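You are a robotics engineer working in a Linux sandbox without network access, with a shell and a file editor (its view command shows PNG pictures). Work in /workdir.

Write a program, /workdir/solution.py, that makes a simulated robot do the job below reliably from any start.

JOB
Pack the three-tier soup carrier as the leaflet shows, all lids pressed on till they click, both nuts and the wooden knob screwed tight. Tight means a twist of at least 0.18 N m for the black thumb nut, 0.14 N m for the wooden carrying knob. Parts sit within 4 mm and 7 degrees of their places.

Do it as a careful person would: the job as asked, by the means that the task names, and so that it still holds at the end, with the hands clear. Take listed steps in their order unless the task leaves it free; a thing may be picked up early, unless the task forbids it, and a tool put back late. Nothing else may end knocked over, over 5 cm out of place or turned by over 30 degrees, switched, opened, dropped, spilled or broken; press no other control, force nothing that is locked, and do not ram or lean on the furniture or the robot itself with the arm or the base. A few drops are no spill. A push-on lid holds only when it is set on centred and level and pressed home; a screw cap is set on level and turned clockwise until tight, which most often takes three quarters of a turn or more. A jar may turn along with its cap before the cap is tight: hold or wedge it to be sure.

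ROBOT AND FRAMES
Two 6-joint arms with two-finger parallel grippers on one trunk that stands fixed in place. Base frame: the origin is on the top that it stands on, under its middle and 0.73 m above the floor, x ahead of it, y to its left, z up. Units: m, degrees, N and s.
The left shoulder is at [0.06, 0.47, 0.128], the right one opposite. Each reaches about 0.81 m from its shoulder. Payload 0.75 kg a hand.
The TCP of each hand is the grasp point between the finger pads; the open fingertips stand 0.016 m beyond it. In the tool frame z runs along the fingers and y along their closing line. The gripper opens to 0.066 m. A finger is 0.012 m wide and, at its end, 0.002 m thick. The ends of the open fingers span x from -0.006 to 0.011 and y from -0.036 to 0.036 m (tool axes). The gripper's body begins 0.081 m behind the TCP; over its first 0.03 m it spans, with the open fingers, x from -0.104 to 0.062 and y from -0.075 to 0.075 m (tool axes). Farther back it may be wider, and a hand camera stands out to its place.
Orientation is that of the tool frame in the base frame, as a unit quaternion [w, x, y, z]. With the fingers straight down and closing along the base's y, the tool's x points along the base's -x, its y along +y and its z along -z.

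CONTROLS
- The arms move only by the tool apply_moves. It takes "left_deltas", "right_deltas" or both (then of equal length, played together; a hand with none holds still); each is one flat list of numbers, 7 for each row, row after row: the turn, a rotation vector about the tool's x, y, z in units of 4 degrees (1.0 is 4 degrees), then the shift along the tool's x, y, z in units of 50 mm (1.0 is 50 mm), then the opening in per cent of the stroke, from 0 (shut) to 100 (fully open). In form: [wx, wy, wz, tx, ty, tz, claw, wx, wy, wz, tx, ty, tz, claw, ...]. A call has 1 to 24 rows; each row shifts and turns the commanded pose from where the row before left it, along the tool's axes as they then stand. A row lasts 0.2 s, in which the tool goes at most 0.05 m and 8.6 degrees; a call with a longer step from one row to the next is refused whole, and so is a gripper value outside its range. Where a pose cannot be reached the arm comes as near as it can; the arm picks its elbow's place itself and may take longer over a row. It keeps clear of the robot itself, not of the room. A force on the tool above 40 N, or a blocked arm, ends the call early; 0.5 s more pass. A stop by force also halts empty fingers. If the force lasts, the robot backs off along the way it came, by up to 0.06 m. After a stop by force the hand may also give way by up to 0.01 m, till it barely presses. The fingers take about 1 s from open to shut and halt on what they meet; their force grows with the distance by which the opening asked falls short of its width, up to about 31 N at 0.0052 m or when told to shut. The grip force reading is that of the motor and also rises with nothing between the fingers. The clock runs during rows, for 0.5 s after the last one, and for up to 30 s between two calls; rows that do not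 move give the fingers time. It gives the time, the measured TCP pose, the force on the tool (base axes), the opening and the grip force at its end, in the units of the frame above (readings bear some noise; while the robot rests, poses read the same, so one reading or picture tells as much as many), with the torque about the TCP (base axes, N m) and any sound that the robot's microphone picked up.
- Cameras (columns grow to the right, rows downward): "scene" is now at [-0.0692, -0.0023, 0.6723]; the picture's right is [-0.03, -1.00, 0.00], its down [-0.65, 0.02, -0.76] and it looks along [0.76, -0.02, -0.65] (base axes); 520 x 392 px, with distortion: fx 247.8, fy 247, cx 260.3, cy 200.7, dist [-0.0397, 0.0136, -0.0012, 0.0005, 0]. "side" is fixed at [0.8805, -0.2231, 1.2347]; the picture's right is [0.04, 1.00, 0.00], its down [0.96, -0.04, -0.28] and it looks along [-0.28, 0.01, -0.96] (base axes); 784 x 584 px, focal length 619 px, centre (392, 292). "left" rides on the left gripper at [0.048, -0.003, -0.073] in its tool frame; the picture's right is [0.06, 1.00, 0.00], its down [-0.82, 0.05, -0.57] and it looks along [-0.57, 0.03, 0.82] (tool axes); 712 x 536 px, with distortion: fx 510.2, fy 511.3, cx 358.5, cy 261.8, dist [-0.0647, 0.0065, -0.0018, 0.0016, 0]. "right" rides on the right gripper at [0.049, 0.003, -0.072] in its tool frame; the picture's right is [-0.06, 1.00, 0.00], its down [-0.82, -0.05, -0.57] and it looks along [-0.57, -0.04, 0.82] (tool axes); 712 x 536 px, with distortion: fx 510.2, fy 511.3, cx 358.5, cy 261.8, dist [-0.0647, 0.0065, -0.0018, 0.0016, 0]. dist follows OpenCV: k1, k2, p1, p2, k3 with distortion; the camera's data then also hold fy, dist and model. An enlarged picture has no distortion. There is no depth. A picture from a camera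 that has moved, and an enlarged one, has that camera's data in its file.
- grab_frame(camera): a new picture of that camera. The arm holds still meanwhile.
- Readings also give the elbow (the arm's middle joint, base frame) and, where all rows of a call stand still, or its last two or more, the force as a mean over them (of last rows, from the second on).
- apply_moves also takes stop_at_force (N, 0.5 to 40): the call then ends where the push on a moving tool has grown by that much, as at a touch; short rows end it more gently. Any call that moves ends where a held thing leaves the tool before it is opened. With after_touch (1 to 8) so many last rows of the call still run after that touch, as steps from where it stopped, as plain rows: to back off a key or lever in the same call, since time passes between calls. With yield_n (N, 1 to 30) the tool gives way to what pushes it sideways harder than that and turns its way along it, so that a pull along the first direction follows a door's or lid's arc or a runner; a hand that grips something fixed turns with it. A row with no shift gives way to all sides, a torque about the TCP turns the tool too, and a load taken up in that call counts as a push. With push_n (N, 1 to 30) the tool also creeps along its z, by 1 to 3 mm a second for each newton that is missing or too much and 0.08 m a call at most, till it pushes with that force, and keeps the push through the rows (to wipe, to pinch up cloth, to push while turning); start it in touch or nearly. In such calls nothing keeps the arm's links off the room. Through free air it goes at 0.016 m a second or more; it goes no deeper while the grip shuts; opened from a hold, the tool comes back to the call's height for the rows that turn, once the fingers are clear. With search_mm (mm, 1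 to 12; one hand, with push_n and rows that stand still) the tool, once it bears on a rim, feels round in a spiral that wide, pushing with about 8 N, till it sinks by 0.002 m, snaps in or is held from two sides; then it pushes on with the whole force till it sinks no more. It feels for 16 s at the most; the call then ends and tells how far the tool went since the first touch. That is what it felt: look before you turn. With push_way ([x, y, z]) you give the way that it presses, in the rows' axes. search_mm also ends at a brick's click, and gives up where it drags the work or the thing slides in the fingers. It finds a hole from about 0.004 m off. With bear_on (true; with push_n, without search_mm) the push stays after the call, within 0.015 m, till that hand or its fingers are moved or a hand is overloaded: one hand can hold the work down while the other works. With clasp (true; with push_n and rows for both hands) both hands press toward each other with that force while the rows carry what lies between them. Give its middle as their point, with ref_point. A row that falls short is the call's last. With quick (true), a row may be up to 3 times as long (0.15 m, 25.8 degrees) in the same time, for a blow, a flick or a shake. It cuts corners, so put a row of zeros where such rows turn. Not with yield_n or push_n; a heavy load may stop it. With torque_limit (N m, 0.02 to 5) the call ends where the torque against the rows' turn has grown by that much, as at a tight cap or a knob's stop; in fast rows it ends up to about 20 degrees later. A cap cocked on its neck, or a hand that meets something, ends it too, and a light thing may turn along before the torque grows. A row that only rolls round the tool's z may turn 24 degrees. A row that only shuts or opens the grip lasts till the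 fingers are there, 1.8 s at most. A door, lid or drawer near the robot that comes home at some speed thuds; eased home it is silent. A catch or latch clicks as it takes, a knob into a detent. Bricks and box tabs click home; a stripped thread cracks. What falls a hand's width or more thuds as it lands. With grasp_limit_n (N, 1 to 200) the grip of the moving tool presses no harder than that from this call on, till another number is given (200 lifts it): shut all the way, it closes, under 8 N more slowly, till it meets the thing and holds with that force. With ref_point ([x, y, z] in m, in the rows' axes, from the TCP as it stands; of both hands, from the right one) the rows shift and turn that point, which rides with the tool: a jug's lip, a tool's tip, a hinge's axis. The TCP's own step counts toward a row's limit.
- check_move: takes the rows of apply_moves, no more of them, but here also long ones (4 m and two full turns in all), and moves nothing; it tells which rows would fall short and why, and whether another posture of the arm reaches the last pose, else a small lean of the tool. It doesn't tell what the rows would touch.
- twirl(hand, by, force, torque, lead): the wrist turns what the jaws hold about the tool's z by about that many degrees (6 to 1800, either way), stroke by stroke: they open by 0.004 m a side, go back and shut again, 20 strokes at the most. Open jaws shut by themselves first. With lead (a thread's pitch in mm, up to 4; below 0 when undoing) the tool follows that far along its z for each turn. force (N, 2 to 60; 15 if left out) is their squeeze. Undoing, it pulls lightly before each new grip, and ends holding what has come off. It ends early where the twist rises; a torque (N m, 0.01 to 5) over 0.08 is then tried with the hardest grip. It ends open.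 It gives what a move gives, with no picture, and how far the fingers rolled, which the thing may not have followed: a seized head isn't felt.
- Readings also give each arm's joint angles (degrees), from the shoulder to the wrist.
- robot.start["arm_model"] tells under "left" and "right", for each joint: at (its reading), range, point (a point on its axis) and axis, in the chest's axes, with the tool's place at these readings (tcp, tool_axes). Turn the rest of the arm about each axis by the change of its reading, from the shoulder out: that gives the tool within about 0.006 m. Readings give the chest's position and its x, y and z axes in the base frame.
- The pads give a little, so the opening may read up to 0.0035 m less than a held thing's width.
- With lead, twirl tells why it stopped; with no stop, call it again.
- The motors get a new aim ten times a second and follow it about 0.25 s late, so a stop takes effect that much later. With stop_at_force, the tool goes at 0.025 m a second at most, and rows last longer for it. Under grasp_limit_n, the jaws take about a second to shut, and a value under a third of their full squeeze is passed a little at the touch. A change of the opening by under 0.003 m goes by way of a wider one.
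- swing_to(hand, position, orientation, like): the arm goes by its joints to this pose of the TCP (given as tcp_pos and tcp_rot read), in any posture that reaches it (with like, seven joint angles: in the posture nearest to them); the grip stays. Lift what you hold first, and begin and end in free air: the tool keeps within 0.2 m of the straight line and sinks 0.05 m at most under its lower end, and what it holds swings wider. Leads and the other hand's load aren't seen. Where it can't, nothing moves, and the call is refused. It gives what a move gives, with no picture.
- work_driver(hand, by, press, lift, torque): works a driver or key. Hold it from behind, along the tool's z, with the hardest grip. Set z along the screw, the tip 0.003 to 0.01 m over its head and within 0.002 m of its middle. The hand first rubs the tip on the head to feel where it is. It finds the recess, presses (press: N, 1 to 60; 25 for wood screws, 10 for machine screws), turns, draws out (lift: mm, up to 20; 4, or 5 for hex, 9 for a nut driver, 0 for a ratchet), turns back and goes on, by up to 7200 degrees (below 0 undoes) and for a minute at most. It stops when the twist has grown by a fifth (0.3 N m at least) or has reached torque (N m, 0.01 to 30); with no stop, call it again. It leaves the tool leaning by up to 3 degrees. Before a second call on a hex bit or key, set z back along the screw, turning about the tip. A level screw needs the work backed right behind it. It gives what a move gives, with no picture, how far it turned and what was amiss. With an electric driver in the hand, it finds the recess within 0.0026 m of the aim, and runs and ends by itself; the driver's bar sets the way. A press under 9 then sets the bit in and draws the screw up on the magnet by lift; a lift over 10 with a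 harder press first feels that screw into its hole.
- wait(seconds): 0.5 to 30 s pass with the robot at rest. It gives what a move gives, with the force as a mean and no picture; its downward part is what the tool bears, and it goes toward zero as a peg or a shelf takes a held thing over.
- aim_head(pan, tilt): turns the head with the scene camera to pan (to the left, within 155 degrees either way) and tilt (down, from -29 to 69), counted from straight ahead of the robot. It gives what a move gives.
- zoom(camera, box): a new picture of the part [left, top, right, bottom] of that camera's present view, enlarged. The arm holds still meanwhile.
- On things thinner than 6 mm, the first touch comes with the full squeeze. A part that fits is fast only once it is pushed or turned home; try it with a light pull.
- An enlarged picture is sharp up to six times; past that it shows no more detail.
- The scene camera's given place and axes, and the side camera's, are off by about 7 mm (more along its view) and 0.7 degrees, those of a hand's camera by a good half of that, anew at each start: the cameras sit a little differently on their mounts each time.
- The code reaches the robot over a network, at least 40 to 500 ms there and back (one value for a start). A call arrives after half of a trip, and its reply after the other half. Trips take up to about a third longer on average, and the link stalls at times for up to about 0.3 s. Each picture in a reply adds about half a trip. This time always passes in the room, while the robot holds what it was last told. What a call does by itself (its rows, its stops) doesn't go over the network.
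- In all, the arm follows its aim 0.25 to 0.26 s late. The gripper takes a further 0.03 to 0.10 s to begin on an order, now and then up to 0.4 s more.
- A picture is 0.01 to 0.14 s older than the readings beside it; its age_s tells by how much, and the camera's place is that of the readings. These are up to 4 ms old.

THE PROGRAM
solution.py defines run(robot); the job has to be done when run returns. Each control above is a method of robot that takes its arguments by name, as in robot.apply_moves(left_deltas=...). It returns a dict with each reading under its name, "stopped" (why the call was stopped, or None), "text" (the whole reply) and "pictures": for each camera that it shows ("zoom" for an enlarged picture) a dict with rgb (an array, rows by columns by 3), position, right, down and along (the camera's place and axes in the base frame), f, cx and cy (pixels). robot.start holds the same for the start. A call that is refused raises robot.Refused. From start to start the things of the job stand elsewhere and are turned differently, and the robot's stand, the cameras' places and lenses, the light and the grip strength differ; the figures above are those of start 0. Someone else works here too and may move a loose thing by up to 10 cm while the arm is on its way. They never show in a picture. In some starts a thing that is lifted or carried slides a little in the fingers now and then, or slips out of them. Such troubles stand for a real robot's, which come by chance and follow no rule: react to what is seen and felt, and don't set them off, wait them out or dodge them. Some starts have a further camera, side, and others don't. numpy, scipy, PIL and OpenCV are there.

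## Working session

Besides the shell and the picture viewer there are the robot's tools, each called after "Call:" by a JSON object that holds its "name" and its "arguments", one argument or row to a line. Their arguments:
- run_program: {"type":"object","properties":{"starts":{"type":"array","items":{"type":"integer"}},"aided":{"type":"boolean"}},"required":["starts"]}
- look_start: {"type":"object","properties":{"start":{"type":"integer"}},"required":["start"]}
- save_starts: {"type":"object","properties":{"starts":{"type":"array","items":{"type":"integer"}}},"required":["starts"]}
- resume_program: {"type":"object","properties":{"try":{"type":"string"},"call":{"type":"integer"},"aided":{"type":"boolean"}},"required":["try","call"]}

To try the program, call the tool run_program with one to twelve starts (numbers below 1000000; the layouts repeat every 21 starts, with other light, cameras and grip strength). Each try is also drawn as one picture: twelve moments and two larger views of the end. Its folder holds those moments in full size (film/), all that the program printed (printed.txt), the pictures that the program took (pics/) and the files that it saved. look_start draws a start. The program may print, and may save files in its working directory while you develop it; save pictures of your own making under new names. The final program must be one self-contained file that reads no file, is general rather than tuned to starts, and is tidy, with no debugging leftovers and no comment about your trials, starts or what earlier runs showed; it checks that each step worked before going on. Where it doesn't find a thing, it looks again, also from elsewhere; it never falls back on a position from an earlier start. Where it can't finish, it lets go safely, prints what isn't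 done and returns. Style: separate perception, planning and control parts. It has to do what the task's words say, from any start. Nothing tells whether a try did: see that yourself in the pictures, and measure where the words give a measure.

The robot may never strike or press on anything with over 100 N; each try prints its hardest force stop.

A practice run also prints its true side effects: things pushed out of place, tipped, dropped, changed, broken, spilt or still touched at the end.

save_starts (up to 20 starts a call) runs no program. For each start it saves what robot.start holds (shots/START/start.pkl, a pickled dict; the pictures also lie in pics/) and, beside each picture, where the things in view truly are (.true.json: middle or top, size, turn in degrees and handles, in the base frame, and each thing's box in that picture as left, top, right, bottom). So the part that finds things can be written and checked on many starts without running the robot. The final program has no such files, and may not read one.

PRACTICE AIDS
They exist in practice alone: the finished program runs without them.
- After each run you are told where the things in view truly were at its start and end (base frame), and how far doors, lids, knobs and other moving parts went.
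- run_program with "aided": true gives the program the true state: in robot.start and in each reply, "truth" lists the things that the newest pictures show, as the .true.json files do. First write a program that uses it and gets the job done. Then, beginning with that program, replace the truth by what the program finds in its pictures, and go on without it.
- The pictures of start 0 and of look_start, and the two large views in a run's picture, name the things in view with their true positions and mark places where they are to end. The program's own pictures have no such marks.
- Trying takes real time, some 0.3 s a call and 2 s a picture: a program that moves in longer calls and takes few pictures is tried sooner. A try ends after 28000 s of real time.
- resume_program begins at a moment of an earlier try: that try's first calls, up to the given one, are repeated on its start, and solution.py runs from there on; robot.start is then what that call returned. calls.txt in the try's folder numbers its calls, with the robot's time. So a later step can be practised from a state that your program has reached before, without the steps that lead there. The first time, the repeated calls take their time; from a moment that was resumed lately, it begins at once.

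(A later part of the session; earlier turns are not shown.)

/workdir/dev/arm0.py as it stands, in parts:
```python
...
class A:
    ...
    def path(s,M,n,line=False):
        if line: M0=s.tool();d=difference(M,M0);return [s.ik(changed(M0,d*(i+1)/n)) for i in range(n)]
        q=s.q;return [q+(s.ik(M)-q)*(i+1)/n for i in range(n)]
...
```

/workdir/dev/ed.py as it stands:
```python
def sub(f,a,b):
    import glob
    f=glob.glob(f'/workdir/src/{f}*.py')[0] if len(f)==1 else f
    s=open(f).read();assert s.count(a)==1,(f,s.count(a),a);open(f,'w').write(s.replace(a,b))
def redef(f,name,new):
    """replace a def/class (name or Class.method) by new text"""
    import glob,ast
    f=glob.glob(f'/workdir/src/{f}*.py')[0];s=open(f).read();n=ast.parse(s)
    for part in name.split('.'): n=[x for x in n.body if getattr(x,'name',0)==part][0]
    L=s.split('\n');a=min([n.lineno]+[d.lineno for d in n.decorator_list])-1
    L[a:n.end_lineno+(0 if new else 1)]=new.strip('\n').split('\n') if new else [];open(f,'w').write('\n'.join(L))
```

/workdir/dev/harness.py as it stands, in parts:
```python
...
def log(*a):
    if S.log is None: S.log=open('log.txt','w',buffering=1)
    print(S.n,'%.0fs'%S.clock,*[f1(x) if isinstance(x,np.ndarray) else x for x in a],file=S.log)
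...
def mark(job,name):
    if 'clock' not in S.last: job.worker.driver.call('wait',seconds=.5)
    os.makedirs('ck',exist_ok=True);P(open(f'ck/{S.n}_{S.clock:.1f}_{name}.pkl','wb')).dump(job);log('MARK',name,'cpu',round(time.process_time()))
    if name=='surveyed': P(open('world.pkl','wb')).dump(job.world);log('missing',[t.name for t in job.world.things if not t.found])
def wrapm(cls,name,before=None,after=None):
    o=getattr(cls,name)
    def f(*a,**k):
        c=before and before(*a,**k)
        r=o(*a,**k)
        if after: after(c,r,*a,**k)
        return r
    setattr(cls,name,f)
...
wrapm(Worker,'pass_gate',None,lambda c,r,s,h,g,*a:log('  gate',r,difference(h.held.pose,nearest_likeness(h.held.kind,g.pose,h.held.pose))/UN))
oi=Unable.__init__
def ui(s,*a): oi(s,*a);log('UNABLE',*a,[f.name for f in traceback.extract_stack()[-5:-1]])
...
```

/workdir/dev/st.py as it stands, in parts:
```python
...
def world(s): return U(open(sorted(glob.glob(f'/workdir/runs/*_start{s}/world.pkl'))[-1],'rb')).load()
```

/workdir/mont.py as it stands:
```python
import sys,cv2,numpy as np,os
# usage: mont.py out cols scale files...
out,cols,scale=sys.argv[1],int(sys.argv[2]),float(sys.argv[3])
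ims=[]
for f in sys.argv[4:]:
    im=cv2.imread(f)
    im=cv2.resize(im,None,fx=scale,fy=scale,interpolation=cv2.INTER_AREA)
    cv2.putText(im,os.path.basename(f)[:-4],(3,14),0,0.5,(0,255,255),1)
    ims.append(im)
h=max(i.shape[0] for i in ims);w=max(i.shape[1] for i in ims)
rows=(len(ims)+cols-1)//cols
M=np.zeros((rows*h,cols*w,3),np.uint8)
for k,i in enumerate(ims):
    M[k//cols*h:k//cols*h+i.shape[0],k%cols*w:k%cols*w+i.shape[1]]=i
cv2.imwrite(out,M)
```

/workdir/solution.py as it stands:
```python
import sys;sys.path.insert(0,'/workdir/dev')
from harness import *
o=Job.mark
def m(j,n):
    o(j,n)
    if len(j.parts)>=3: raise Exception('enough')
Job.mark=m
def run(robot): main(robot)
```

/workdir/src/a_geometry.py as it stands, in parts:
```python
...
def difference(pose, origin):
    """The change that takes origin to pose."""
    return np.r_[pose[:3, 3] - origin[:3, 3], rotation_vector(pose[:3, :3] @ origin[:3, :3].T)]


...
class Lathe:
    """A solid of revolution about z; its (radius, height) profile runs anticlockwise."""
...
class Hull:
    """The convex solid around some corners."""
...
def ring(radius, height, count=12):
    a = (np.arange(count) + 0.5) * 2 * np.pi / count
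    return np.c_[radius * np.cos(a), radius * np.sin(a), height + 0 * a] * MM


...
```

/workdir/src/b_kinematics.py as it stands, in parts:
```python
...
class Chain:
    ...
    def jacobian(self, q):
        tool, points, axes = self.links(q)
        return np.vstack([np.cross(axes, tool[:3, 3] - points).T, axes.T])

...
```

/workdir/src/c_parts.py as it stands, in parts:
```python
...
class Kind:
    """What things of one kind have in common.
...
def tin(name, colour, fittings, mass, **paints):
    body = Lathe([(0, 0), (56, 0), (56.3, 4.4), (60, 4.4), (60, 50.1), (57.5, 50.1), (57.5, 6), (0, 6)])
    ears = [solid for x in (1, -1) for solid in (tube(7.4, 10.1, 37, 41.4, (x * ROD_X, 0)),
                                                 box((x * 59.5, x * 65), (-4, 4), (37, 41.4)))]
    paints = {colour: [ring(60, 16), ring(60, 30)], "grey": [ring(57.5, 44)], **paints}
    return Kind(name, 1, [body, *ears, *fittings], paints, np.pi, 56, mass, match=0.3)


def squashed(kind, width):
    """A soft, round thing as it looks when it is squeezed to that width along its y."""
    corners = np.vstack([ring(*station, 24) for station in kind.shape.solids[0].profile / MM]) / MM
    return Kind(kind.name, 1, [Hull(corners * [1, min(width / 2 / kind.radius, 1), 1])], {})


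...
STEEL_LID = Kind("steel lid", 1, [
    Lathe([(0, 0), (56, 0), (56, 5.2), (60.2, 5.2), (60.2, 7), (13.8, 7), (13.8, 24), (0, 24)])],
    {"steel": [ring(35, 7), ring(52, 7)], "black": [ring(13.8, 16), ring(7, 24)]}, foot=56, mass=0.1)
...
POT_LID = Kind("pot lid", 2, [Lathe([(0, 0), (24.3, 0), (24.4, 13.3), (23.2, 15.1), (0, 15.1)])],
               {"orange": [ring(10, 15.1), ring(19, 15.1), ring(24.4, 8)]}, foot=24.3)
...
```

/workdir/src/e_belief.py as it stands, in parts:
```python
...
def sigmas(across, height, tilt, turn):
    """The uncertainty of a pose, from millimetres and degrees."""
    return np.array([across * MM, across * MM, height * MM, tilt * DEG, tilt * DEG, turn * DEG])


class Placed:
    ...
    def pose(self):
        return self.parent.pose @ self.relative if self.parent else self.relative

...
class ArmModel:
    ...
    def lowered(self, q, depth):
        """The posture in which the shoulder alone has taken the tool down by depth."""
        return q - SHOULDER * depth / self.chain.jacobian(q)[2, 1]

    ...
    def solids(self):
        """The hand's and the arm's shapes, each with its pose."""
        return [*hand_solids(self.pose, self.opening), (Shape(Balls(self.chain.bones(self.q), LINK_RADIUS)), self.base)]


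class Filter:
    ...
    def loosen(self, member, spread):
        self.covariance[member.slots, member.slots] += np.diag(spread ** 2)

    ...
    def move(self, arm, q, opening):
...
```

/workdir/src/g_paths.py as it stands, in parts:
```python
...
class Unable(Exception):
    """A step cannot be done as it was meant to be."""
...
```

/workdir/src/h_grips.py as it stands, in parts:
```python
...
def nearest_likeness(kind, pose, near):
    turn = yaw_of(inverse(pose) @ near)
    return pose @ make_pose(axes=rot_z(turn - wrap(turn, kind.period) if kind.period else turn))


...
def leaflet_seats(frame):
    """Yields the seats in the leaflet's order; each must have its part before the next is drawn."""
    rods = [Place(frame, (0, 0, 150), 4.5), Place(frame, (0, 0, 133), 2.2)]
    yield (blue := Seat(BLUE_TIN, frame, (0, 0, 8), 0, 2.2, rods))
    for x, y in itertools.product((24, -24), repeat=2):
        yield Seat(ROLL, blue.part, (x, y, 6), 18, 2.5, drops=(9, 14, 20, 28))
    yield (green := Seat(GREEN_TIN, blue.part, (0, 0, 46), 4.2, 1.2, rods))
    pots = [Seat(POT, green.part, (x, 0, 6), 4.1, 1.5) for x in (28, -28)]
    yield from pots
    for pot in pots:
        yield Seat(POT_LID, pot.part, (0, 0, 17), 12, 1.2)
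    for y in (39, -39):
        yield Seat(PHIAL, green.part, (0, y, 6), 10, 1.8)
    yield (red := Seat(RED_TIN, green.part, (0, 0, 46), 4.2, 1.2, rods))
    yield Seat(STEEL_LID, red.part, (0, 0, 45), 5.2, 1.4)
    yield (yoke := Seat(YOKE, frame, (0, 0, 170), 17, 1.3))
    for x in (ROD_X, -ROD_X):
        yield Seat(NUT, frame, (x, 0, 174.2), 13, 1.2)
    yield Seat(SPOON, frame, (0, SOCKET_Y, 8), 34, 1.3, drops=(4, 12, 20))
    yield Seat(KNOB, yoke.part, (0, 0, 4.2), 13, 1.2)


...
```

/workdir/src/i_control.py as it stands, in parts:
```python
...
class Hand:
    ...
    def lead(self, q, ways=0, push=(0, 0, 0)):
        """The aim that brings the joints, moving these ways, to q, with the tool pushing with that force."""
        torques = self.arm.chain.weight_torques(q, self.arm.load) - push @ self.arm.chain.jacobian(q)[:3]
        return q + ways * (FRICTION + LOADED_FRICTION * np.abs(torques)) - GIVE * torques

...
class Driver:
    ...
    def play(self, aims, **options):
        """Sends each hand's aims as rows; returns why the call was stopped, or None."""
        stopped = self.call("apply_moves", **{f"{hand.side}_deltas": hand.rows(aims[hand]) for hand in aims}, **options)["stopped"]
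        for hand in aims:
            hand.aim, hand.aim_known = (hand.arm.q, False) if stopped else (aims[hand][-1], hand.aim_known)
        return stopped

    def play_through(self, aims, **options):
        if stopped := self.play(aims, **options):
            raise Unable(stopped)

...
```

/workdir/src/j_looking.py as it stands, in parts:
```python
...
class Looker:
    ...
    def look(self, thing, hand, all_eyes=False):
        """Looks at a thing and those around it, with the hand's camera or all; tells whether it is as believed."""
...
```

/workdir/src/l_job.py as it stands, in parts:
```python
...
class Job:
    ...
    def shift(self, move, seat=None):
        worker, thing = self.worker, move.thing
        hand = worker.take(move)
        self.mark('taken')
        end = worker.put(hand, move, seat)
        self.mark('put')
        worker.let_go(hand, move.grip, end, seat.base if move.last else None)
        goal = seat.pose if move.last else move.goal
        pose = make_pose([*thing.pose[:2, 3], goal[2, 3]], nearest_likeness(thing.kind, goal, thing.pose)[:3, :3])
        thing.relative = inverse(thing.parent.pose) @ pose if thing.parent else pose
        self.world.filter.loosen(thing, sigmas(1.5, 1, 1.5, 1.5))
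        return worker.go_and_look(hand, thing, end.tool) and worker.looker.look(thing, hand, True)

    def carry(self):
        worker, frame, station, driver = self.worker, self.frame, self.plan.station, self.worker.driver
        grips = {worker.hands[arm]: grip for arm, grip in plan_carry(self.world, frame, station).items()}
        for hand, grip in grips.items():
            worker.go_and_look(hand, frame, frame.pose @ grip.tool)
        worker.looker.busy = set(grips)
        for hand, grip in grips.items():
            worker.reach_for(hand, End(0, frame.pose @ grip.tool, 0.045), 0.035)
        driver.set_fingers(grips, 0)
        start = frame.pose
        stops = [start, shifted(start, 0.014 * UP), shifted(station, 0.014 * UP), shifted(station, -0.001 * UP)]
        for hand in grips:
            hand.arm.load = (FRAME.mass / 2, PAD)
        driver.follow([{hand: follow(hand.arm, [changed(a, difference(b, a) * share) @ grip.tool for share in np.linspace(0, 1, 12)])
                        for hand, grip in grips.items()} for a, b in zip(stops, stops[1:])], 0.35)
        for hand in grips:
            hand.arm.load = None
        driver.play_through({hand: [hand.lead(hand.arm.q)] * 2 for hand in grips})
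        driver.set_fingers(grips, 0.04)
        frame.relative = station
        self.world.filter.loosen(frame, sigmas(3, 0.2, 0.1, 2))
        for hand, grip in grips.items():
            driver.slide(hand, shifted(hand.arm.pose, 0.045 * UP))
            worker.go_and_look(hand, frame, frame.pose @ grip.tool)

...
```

```bash
cd /workdir; ./lg
```

```text
54 141s resumed /workdir/runs/016_start0/ck/54_140.8_surveyed.pkl
54 141s MOVE roll right pitch 10 at [0.6 0.0 23.9] cost 0.1/6.0 [376.2 -116.7 -0.0] tilt 0 -> [500.7 -283.6 9.0] rest
56 152s     see right roll BAD q0.01 v1.00 s0.3 [-0.2 0.1 0.4 0.0 0.0 -0.0] +1
59 156s UNABLE the roll is not where it was ['go_on', 'shift', 'f', 'take']
59 156s MOVE roll right pitch 10 at [0.6 0.0 23.9] cost 0.1/6.1 [392.6 -63.3 0.0] tilt 0 -> [500.7 -283.6 9.0] rest
61 162s     see right roll ok q0.69 v1.00 s0.7 [-0.5 -0.3 0.7 0.2 -0.3 0.0] +1
65 170s     settle 1 [0.2 -0.9 -3.3] -> [0.0 0.0 -0.6]
66 173s     fingers [31.1]
68 175s     see right roll ok q0.50 v1.00 s1.7 [-0.9 0.1 2.6 2.8 -0.5 3.7] +1
71 183s     see right roll ok q0.53 v1.00 s0.8 [-0.3 -0.2 0.2 0.5 -1.4 0.6] +3
76 191s     see right roll ok q0.64 v1.00 s0.9 [0.6 -0.0 0.9 0.5 -1.5 -0.1] +4
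77 191s     see right roll ok q0.66 v1.00 s0.8 [-0.0 -0.0 0.6 0.4 -1.2 -0.1] +4
78 191s     see scene roll ok q0.75 v0.77 s0.9 [0.3 0.6 -0.2 0.1 -0.1 -0.0] +5
79 191s     see left roll ok q0.51 v1.00 s1.0 [0.8 -2.0 -0.5 -0.5 0.1 -0.1] +4
82 199s     see left frame ok q0.69 v0.69 s2.3 [-0.5 0.6 0.6 -0.2 -0.1 0.1] +4
84 203s     see right frame ok q0.78 v0.74 s1.0 [-0.1 0.2 0.4 0.0 -0.0 -0.0] +3
92 221s     settle 2 [0.9 0.9 -0.6] -> [0.0 0.1 0.5]
93 223s     fingers [10.4 10.4]
100 242s     see left frame ok q0.75 v0.65 s1.1 [-0.4 -0.7 0.1 -0.1 0.1 0.6] +1
103 248s     see right frame ok q0.75 v0.73 s2.4 [1.1 -0.8 0.7 0.0 0.0 -0.3] +0
104 250s MOVE blue tin right pitch 0 at [2.0 58.7 49.0] cost 0.2/2.4 [447.5 -417.9 8.8] tilt 0 -> [396.1 -92.2 8.0] SEAT
108 264s     see right blue tin ok q0.63 v0.80 s2.5 [-1.0 -0.7 -1.2 -0.3 -0.2 0.0] +0
113 274s     settle 2 [-1.9 0.6 -0.7] -> [0.6 0.0 0.2]
114 276s     fingers [3.3]
116 278s     see right blue tin ok q0.61 v0.16 s0.8 [0.6 -0.0 0.3 -1.1 -1.4 -0.8] +0
117 278s     see scene blue tin ok q0.71 v0.96 s4.1 [1.6 0.1 -0.7 1.0 0.7 -0.4] +0
118 278s     see left blue tin ok q0.51 v0.80 s3.9 [1.5 -3.1 -0.7 -0.1 0.5 -0.1] +2 roll q0.47 v1.00 s1
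125 307s     see right blue tin ok q0.79 v0.17 s0.7 [-0.5 0.2 0.1 0.4 0.3 0.4] +0
126 307s     see scene blue tin ok q0.76 v0.45 s2.3 [0.1 -0.4 -0.6 -0.5 -0.4 0.1] +1
127 307s     see left blue tin BAD q0.43 v0.40 s1.6 [-0.0 0.2 -0.1 -0.2 -0.2 -0.0] +1
129 311s     see right blue tin ok q0.78 v0.16 s0.3 [0.0 0.0 -0.0 0.0 -0.1 -0.1] +0
130 311s     see scene blue tin ok q0.75 v0.44 s1.3 [-0.0 0.0 -0.3 -0.2 0.0 0.2] +1
131 311s     see left blue tin BAD q0.48 v0.49 s2.3 [-0.1 -0.9 -0.7 -0.3 -0.1 0.1] +1
132 314s     settle 1 [1.7 1.6 -0.9] -> [0.3 1.6 -1.6]
134 316s     see right blue tin ok q0.80 v0.16 s0.3 [-0.1 0.1 0.1 0.3 0.2 -0.1] +0
134 316s   gate True [1.0 2.0 -10.2 -0.8 1.0 -0.3]
136 318s     see right blue tin ok q0.77 v0.15 s0.4 [0.1 -0.1 -0.0 -0.1 -0.2 -0.0] +0
137 318s     see scene blue tin ok q0.74 v0.41 s1.0 [0.2 -0.2 -0.3 -0.2 -0.2 0.1] +2
138 318s     see left blue tin BAD q0.49 v0.74 s2.2 [0.1 -1.1 -0.9 -0.3 -0.0 0.0] +2
140 323s     settle 2 [1.8 -0.1 -1.0] -> [0.0 -0.0 0.1]
142 325s     see right blue tin ok q0.78 v0.16 s0.7 [-0.3 0.4 0.1 0.3 0.4 0.3] +0
142 325s   gate True [0.3 0.2 -9.5 -0.9 1.2 0.0]
147 337s     see right blue tin ok q0.59 v0.78 s1.4 [0.5 -0.5 -1.6 -0.1 -0.2 -0.0] +1
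148 337s     see right blue tin ok q0.58 v0.78 s0.7 [-0.0 0.2 -0.6 -0.0 0.0 0.0] +1
149 337s     see scene blue tin ok q0.74 v0.89 s4.1 [0.2 -0.3 1.5 0.1 0.4 -0.1] +2
150 337s     see left blue tin ok q0.54 v0.84 s1.9 [0.0 -1.5 -0.9 -0.2 0.1 -0.1] +1
151 341s MOVE roll right pitch -15 at [4.0 0.0 22.3] cost 0.1/3.7 [329.8 -282.7 0.0] tilt 0 -> [365.0 -82.6 22.5] SEAT
155 351s     see right roll ok q0.79 v1.00 s0.7 [0.2 0.2 0.3 0.1 -0.4 -0.0] +2
159 361s     fingers [31.4]
161 363s     see right roll ok q0.54 v0.95 s1.7 [-0.3 0.6 3.0 -0.5 -0.5 2.9] +0
164 370s     see right roll ok q0.54 v0.95 s0.9 [-0.2 0.4 1.3 0.9 -0.1 1.2] +2
165 370s     see scene roll ok q0.75 v1.00 s2.1 [-15.2 2.1 16.4 0.1 0.6 -0.4] +2
166 370s     see left roll ok q0.75 v0.60 s0.6 [0.2 0.6 -0.2 0.1 0.1 0.1] +2
168 374s     see right roll ok q0.56 v0.96 s1.4 [-0.1 0.5 1.6 1.2 -0.5 0.3] +1
169 374s     see scene roll ok q0.52 v0.64 s1.9 [-15.1 2.4 20.4 0.3 0.2 0.2] +3
170 374s     see left roll BAD q0.00 v0.00 s0.0 [0.0 0.0 0.0 0.0 0.0 0.0] +2
172 378s     see right roll ok q0.53 v0.95 s1.1 [0.0 0.5 1.5 0.9 -0.6 0.2] +1
172 378s   gate True [-2.5 -0.0 -6.9 1.2 0.9 -0.0]
176 386s     see right roll ok q0.86 v1.00 s0.9 [-0.4 -0.9 -1.9 -0.4 -1.3 0.0] +3
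177 386s     see right roll ok q0.87 v1.00 s0.6 [0.3 -0.2 -1.8 -0.2 -0.8 0.0] +3
178 386s     see scene roll BAD q0.00 v0.00 s0.0 [0.0 0.0 0.0 0.0 0.0 0.0] +3
179 389s MOVE roll right pitch 20 at [-0.9 0.0 24.7] cost 0.2/4.0 [445.2 -209.5 9.2] tilt 0 -> [406.8 -58.7 22.4] SEAT
181 395s     see right roll ok q0.65 v1.00 s0.6 [-0.7 -0.6 0.8 -0.0 0.0 -0.0] +4
184 401s     settle 1 [1.2 1.3 1.8] -> [0.5 0.9 1.4]
186 406s     fingers [34.4]
188 408s     see right roll ok q0.63 v0.93 s1.0 [-1.0 -0.6 1.0 -2.1 0.8 -0.2] +0
192 417s     see right roll ok q0.61 v0.98 s0.6 [-0.1 -0.6 0.4 -0.7 -0.6 -0.2] +0
193 417s     see scene roll ok q0.94 v0.49 s0.8 [-4.2 1.0 4.2 -0.2 -0.1 -0.1] +2
194 417s     see left roll ok q0.65 v0.81 s1.9 [-0.4 4.7 2.2 1.3 0.1 -0.3] +2
196 422s     see right roll ok q0.59 v0.98 s0.6 [-0.1 -0.6 0.3 -0.3 -0.1 0.3] +1
197 422s     see scene roll BAD q0.00 v0.00 s0.0 [0.0 0.0 0.0 0.0 0.0 0.0] +2
198 422s     see left roll ok q0.64 v0.31 s1.5 [0.0 2.9 0.5 0.1 -0.1 -0.5] +2
202 430s     settle 4 [2.0 1.3 -0.1] -> [0.2 -0.1 1.0]
204 432s     see right roll ok q0.60 v0.95 s1.1 [-0.1 -0.8 0.6 -0.5 -1.4 0.4] +2
204 432s   gate True [-0.5 -1.4 -8.8 -1.3 -0.1 0.0]
209 442s     see right roll ok q0.73 v0.75 s1.2 [-1.7 0.1 1.4 -0.4 -0.2 -0.0] +3
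210 442s     see right roll ok q0.75 v0.77 s0.4 [-0.1 -0.1 0.4 -0.4 -0.1 -0.0] +3
211 442s     see scene roll ok q0.75 v0.57 s1.2 [2.6 0.8 -4.2 -0.2 -0.4 -0.0] +2
212 445s Traceback (most recent call last):
  File "/workdir/dev/harness.py", line 78, in main
    if robot.start['clock']>1: job=load(robot);(resume or Job.go_on)(job)
                                               ~~~~~~~~~~~~~~~~~~~~~^^^^^
  File "/workdir/runs/019_start0/src/l_job.py", line 77, in go_on
    self.mark('done')
    ~~~~~~~~~^^^^^^^^
  File "solution.py", line 6, in m
    if len(j.parts)>=3: raise Exception('enough')
                        ^^^^^^^^^^^^^^^^^^^^^^^^^
Exception: enough
```

View /workdir/runs/019_start0/film.png

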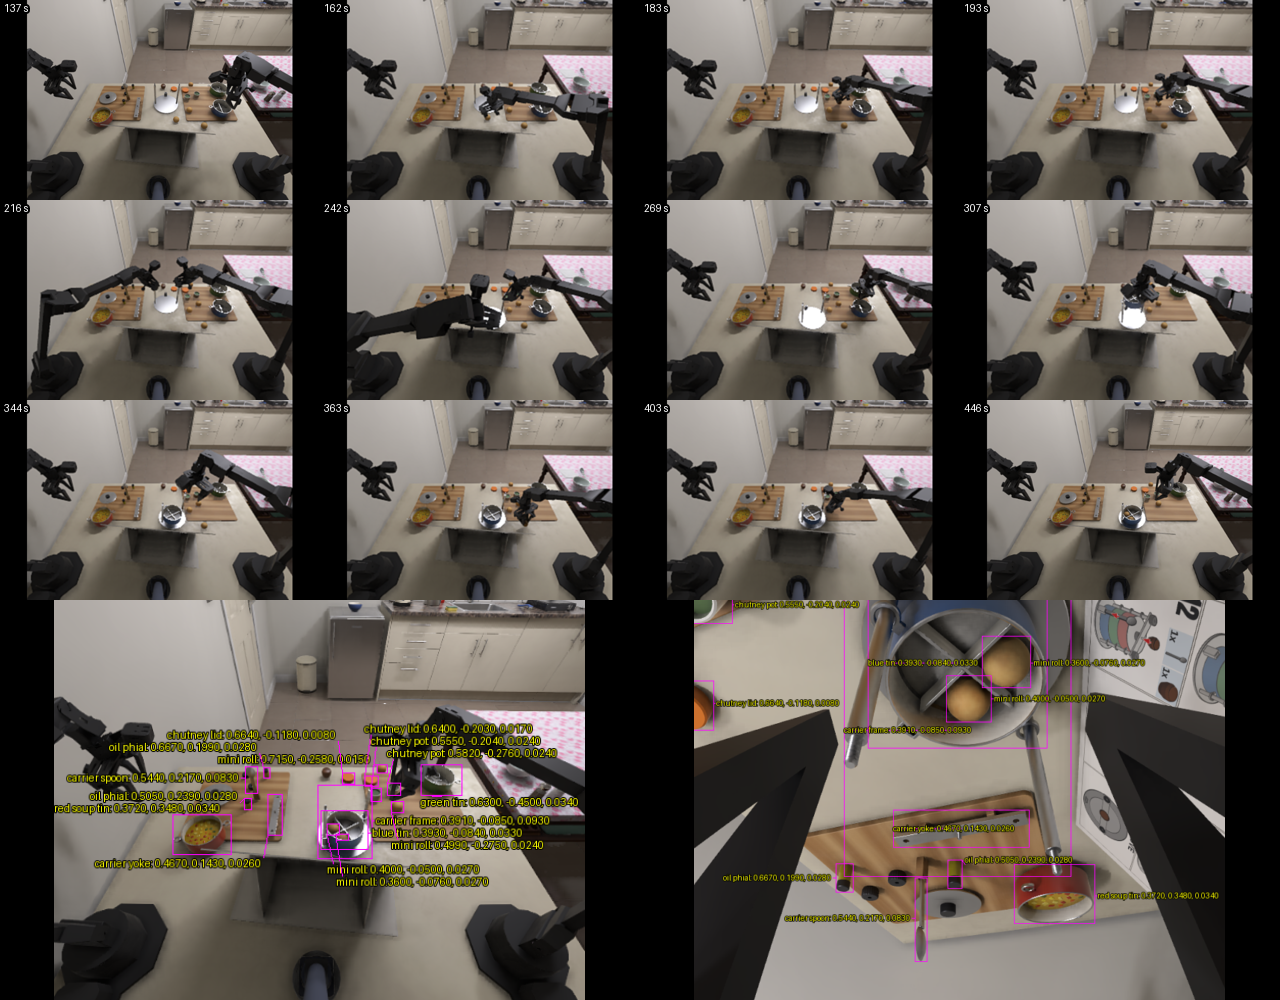

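```bash
cd /workdir; o=runs/019_start0/ov; python mont.py /tmp/m.jpg 3 0.85 $o/129.jpg $o/130.jpg $o/131.jpg $o/164.jpg $o/165.jpg $o/169.jpg; ls runs/019_start0/ck runs/019_start0/film
```

```text
runs/019_start0/ck:
104_249.6_carried.pkl
119_280.8_taken.pkl
143_329.9_put.pkl
151_341.1_done.pkl
162_364.6_taken.pkl
173_380.6_put.pkl
179_388.6_done.pkl
189_409.7_taken.pkl
205_433.8_put.pkl
212_445.4_done.pkl
69_177.0_taken.pkl
72_185.6_put.pkl
80_194.8_aside.pkl

runs/019_start0/film:
00_137s.png
01_162s.png
02_183s.png
03_193s.png
04_216s.png
05_242s.png
06_269s.png
07_307s.png
08_344s.png
09_363s.png
10_403s.png
11_446s.png
```

View /tmp/m.jpg

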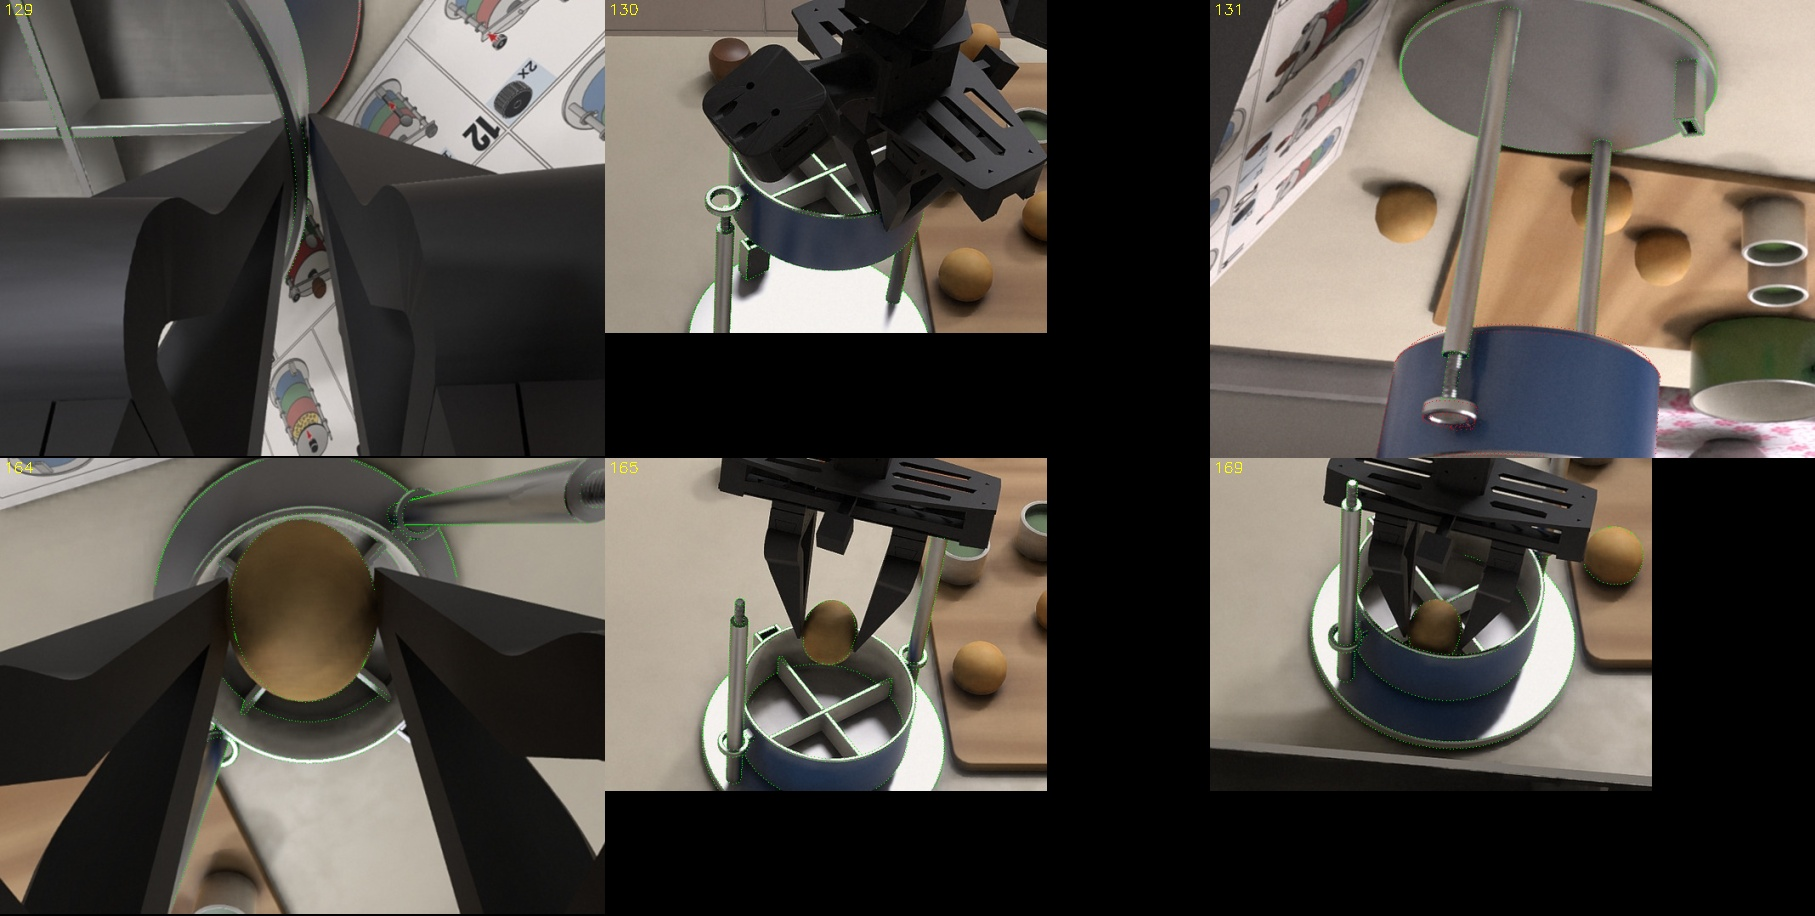

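```bash
cd /workdir
python - <<'EOF'
import sys;sys.path.insert(0,'/workdir/dev')
from ed import *
sub('c','(57.5, 6), (0, 6)])','(57.5, 4.6), (55, 4.6), (55, 4.2), (0, 4.2)])') if 0 else None
sub('c','''Lathe([(0, 0), (56, 0), (56.3, 4.4), (60, 4.4), (60, 50.1), (57.5, 50.1), (57.5, 6), (0, 6)])''','''Lathe([(0, 0), (56, 0), (56.3, 4.2), (60, 4.2), (60, 50.1), (57.5, 50.1), (57.5, 4.5), (0, 4.5)])''')
sub('c','''    corners = np.vstack([ring(*station, 24) for station in kind.shape.solids[0].profile / MM]) / MM
    return Kind(kind.name, 1, [Hull(corners * [1, min(width / 2 / kind.radius, 1), 1])], {})''','''    corners = np.vstack([ring(*station, 24) for station in kind.shape.solids[0].profile / MM]) - kind.shape.middle
    stretch = min(width / 2 / kind.radius, 1) ** np.array([-0.16, 0.9, -0.16])
    return Kind(kind.name, 1, [Hull((corners * stretch + kind.shape.middle) / MM)], {})''')
sub('h','(x, y, 6), 18, 2.5, drops=(9, 14, 20, 28)','(x, y, 4), 20, 2.5, drops=(11, 16, 22, 30)')
sub('h','(x, 0, 6), 4.1, 1.5)','(x, 0, 4), 6.1, 1.5)')
sub('h','(0, y, 6), 10, 1.8)','(0, y, 4), 12, 1.8)')
redef('i','Driver.sink','''
    def sink(self, hand, depth):
        """Lowers the tool by the shoulder alone, which leaves the other joints stuck where they are."""
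        goal = hand.arm.lowered(hand.arm.q, depth)
        aims = [hand.lead(hand.arm.q + share * (goal - hand.arm.q), SHOULDER) for share in (0.4, 0.75, 1, 1)]
        self.play_through({hand: [*aims, *[hand.lead(goal)] * 2]})

    def relax(self, hands):
        self.play_through({hand: [hand.lead(hand.arm.q)] * 2 for hand in hands})

    def push(self, hand, force):
        """Presses straight down with that force for a moment; tells whether something clicked."""
        q = hand.arm.q
        ways = -np.tanh(hand.arm.chain.jacobian(q)[2] / 0.05)
        self.play({hand: [hand.lead(q, ways, -UP * force * share) for share in (0.2, 0.4, 0.6, 0.8, 1, 1, 1)]})
        clicked = "click" in self.reading["text"]
        self.relax([hand])
        return clicked
''')
sub('l','''        self.mark('put')
''','''        self.mark('put')
        if move.last and thing.kind in (POT_LID, STEEL_LID):
            for force in (5, 10, 15, 20, 26):
                click = worker.driver.push(hand, force)
                self.world.filter.loosen(thing, sigmas(0.7, 1.5, 1.5, 1))
                worker.looker.look(thing, hand)
                print('  PUSH', force, click, difference(thing.pose, nearest_likeness(thing.kind, seat.pose, thing.pose)) / np.repeat([MM, DEG], 3))
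                if click: break
''')
sub('l','driver.play_through({hand: [hand.lead(hand.arm.q)] * 2 for hand in grips})','driver.relax(grips)')
sub('/workdir/dev/harness.py',"oi=Unable.__init__","wrapm(Driver,'relax',lambda s,hs:[log('    force',np.array(s.reading[h.side+'_ft_force']),'z %.1f'%(h.arm.pose[2,3]/MM)) for h in hs])\noi=Unable.__init__")
EOF
sed -i 's/>=3/>=15/' solution.py
```

```text
(no output)
```

Call:
{"name": "resume_program", "arguments": {
  "try": "019_start0",
  "call": 212
}}

```text
start 0: the program ran to its end; ended at 493 s after 26 calls; force stops 0; side effects: carrier blue is still touched; picture: runs/020_start0/film.png
truly, at the start (base frame, m): carrier frame middle [0.51, -0.05, 0.093], turned 90.0 degrees; blue tin middle [0.445, -0.41, 0.034], turned 90.0 degrees; green tin middle [0.63, -0.45, 0.034], turned -112.0 degrees; red soup tin middle [0.372, 0.348, 0.034], turned -65.0 degrees; mini roll middle [0.371, -0.11, 0.015], turned -133.0 degrees; mini roll middle [0.441, -0.202, 0.024], turned 17.0 degrees; mini roll middle [0.715, -0.258, 0.015], turned 21.0 degrees; mini roll middle [0.326, -0.276, 0.015], turned 127.0 degrees; chutney pot middle [0.582, -0.276, 0.024], turned -179.0 degrees; oil phial middle [0.667, 0.199, 0.028], turned 148.0 degrees; chutney pot middle [0.555, -0.204, 0.024], turned 90.0 degrees; oil phial middle [0.505, 0.239, 0.028], turned 171.0 degrees; carrier yoke middle [0.467, 0.143, 0.026], turned 180.0 degrees; carrier spoon middle [0.544, 0.217, 0.083], turned 90.0 degrees; chutney lid middle [0.664, -0.118, 0.008], turned 25.0 degrees; chutney lid middle [0.64, -0.203, 0.017], turned 90.0 degrees
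truly, at the end (base frame, m): carrier frame middle [0.391, -0.086, 0.093], turned 121.0 degrees; blue tin middle [0.395, -0.087, 0.033], turned -75.0 degrees; green tin middle [0.63, -0.45, 0.034], turned -113.0 degrees; red soup tin middle [0.372, 0.348, 0.034], turned -65.0 degrees; mini roll middle [0.383, -0.118, 0.027], turned -30.0 degrees; mini roll middle [0.407, -0.052, 0.027], turned 38.0 degrees; mini roll middle [0.715, -0.258, 0.015], turned 21.0 degrees; mini roll middle [0.361, -0.076, 0.033], turned 83.0 degrees; chutney pot middle [0.582, -0.276, 0.024], turned -179.0 degrees; oil phial middle [0.667, 0.199, 0.028], turned 148.0 degrees; chutney pot middle [0.555, -0.204, 0.024], turned 90.0 degrees; oil phial middle [0.505, 0.239, 0.028], turned 171.0 degrees; carrier yoke middle [0.467, 0.143, 0.026], turned 180.0 degrees; carrier spoon middle [0.544, 0.217, 0.083], turned 90.0 degrees; chutney lid middle [0.664, -0.118, 0.008], turned 25.0 degrees; chutney lid middle [0.64, -0.203, 0.017], turned 90.0 degrees
e 137, in slide
    raise Unable("the way is out of reach")
g_paths.Unable: the way is out of reach
```

```bash
cd /workdir; ./lg
```

```text
212 445s resumed /workdir/runs/019_start0/ck/212_445.4_done.pkl
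212 445s MOVE roll right pitch -15 at [4.0 0.0 22.3] cost 0.2/3.7 [503.1 -282.8 9.2] tilt 3 -> [389.0 -124.2 22.6] SEAT
214 451s     see right roll ok q0.71 v1.00 s1.2 [0.6 0.3 0.1 -0.2 -0.9 -0.1] +2
218 460s     settle 1 [-1.3 0.6 -0.7] -> [-0.1 -0.7 0.2]
219 462s     fingers [32.6]
221 464s     see right roll ok q0.69 v0.82 s1.5 [1.5 -0.7 -0.8 -2.9 -1.7 0.1] +1
226 477s     see right roll ok q0.74 v0.82 s0.8 [0.1 0.6 -0.3 2.1 -0.5 0.4] +1 blue tin q0.30 v0.38 s3 roll q0.24 v0.49 s2
227 477s     see scene roll ok q0.86 v0.57 s0.5 [-0.0 -0.2 0.5 -0.2 0.1 0.1] +1 blue tin q0.31 v0.67 s5 roll q0.12 v0.59 s1
228 477s     see left roll ok q0.69 v0.56 s1.5 [-0.1 -4.6 -0.6 -2.2 0.6 0.0] +1 blue tin q0.42 v0.83 s7
230 482s     see right roll ok q0.74 v0.82 s1.0 [0.2 0.5 -1.0 1.1 -0.3 0.3] +0 roll q0.17 v0.90 s1 blue tin q0.21 v0.40 s2 roll q0.11 v0.31 s1
231 482s     see scene roll ok q0.73 v0.47 s0.5 [-0.2 0.3 0.1 -0.0 -0.0 0.1] +1 blue tin q0.34 v0.55 s6
232 482s     see left roll ok q0.51 v0.74 s0.4 [0.3 -3.6 -1.6 -0.1 0.1 -0.2] +2 blue tin q0.41 v0.75 s7
234 488s     settle 2 [0.2 1.1 -0.4] -> [-0.3 -0.4 -0.3]
236 490s     see right roll ok q0.70 v0.81 s1.3 [0.1 0.6 -0.7 2.2 0.1 0.1] +0 blue tin q0.21 v0.40 s2 roll q0.14 v0.71 s1 roll q0.11 v0.31 s1
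236 490s   gate True [-0.6 -1.5 -6.2 1.1 0.7 0.0]
238 493s UNABLE the way is out of reach ['go_on', 'shift', 'let_go', 'slide']
238 493s k']>1: job=load(robot);(resume or Job.go_on)(job)
                                               ~~~~~~~~~~~~~~~~~~~~~^^^^^
  File "/workdir/runs/020_start0/src/l_job.py", line 79, in go_on
    self.shift(move, seat)
    ~~~~~~~~~~^^^^^^^^^^^^
  File "/workdir/runs/020_start0/src/l_job.py", line 24, in shift
    worker.let_go(hand, move.grip, end, seat.base if move.last else None)
    ~~~~~~~~~~~~~^^^^^^^^^^^^^^^^^^^^^^^^^^^^^^^^^^^^^^^^^^^^^^^^^^^^^^^^
  File "/workdir/runs/020_start0/src/k_skills.py", line 114, in let_go
    self.driver.slide(hand, shifted(hand.arm.pose, UP * (end.tool[2, 3] + end.rise - hand.arm.pose[2, 3])))
    ~~~~~~~~~~~~~~~~~^^^^^^^^^^^^^^^^^^^^^^^^^^^^^^^^^^^^^^^^^^^^^^^^^^^^^^^^^^^^^^^^^^^^^^^^^^^^^^^^^^^^^^
  File "/workdir/runs/020_start0/src/i_control.py", line 137, in slide
    raise Unable("the way is out of reach")
g_paths.Unable: the way is out of reach
```

```bash
cd /workdir; o=runs/020_start0; ls $o/film; tail -28 $o/calls.txt | tr '\n' ';'; python mont.py /tmp/m.jpg 3 0.85 $o/film/00* $o/ov/214.jpg $o/ov/221.jpg $o/film/07* $o/ov/226.jpg $o/ov/227.jpg
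```

```text
00_137s.png
01_162s.png
02_183s.png
03_203s.png
04_228s.png
05_255s.png
06_286s.png
07_325s.png
08_362s.png
09_402s.png
10_451s.png
11_493s.png
211 443.6 s zoom;212 445.2 s wait;213 451.2 s apply_moves;214 451.5 s grab_frame;215 453.9 s apply_moves;216 455.6 s apply_moves;217 457.9 s apply_moves;218 459.5 s apply_moves;219 462.5 s apply_moves;220 464.5 s apply_moves;221 464.8 s grab_frame;222 466.3 s wait;223 469.1 s apply_moves;224 474.8 s apply_moves;225 477.2 s apply_moves;226 477.5 s grab_frame;227 478.1 s zoom;228 478.7 s zoom;229 482.4 s apply_moves;230 482.8 s grab_frame;231 483.4 s zoom;232 484.0 s zoom;233 485.9 s apply_moves;234 487.5 s apply_moves;235 489.5 s apply_moves;236 489.8 s grab_frame;237 491.9 s apply_moves;238 493.3 s apply_moves;
```

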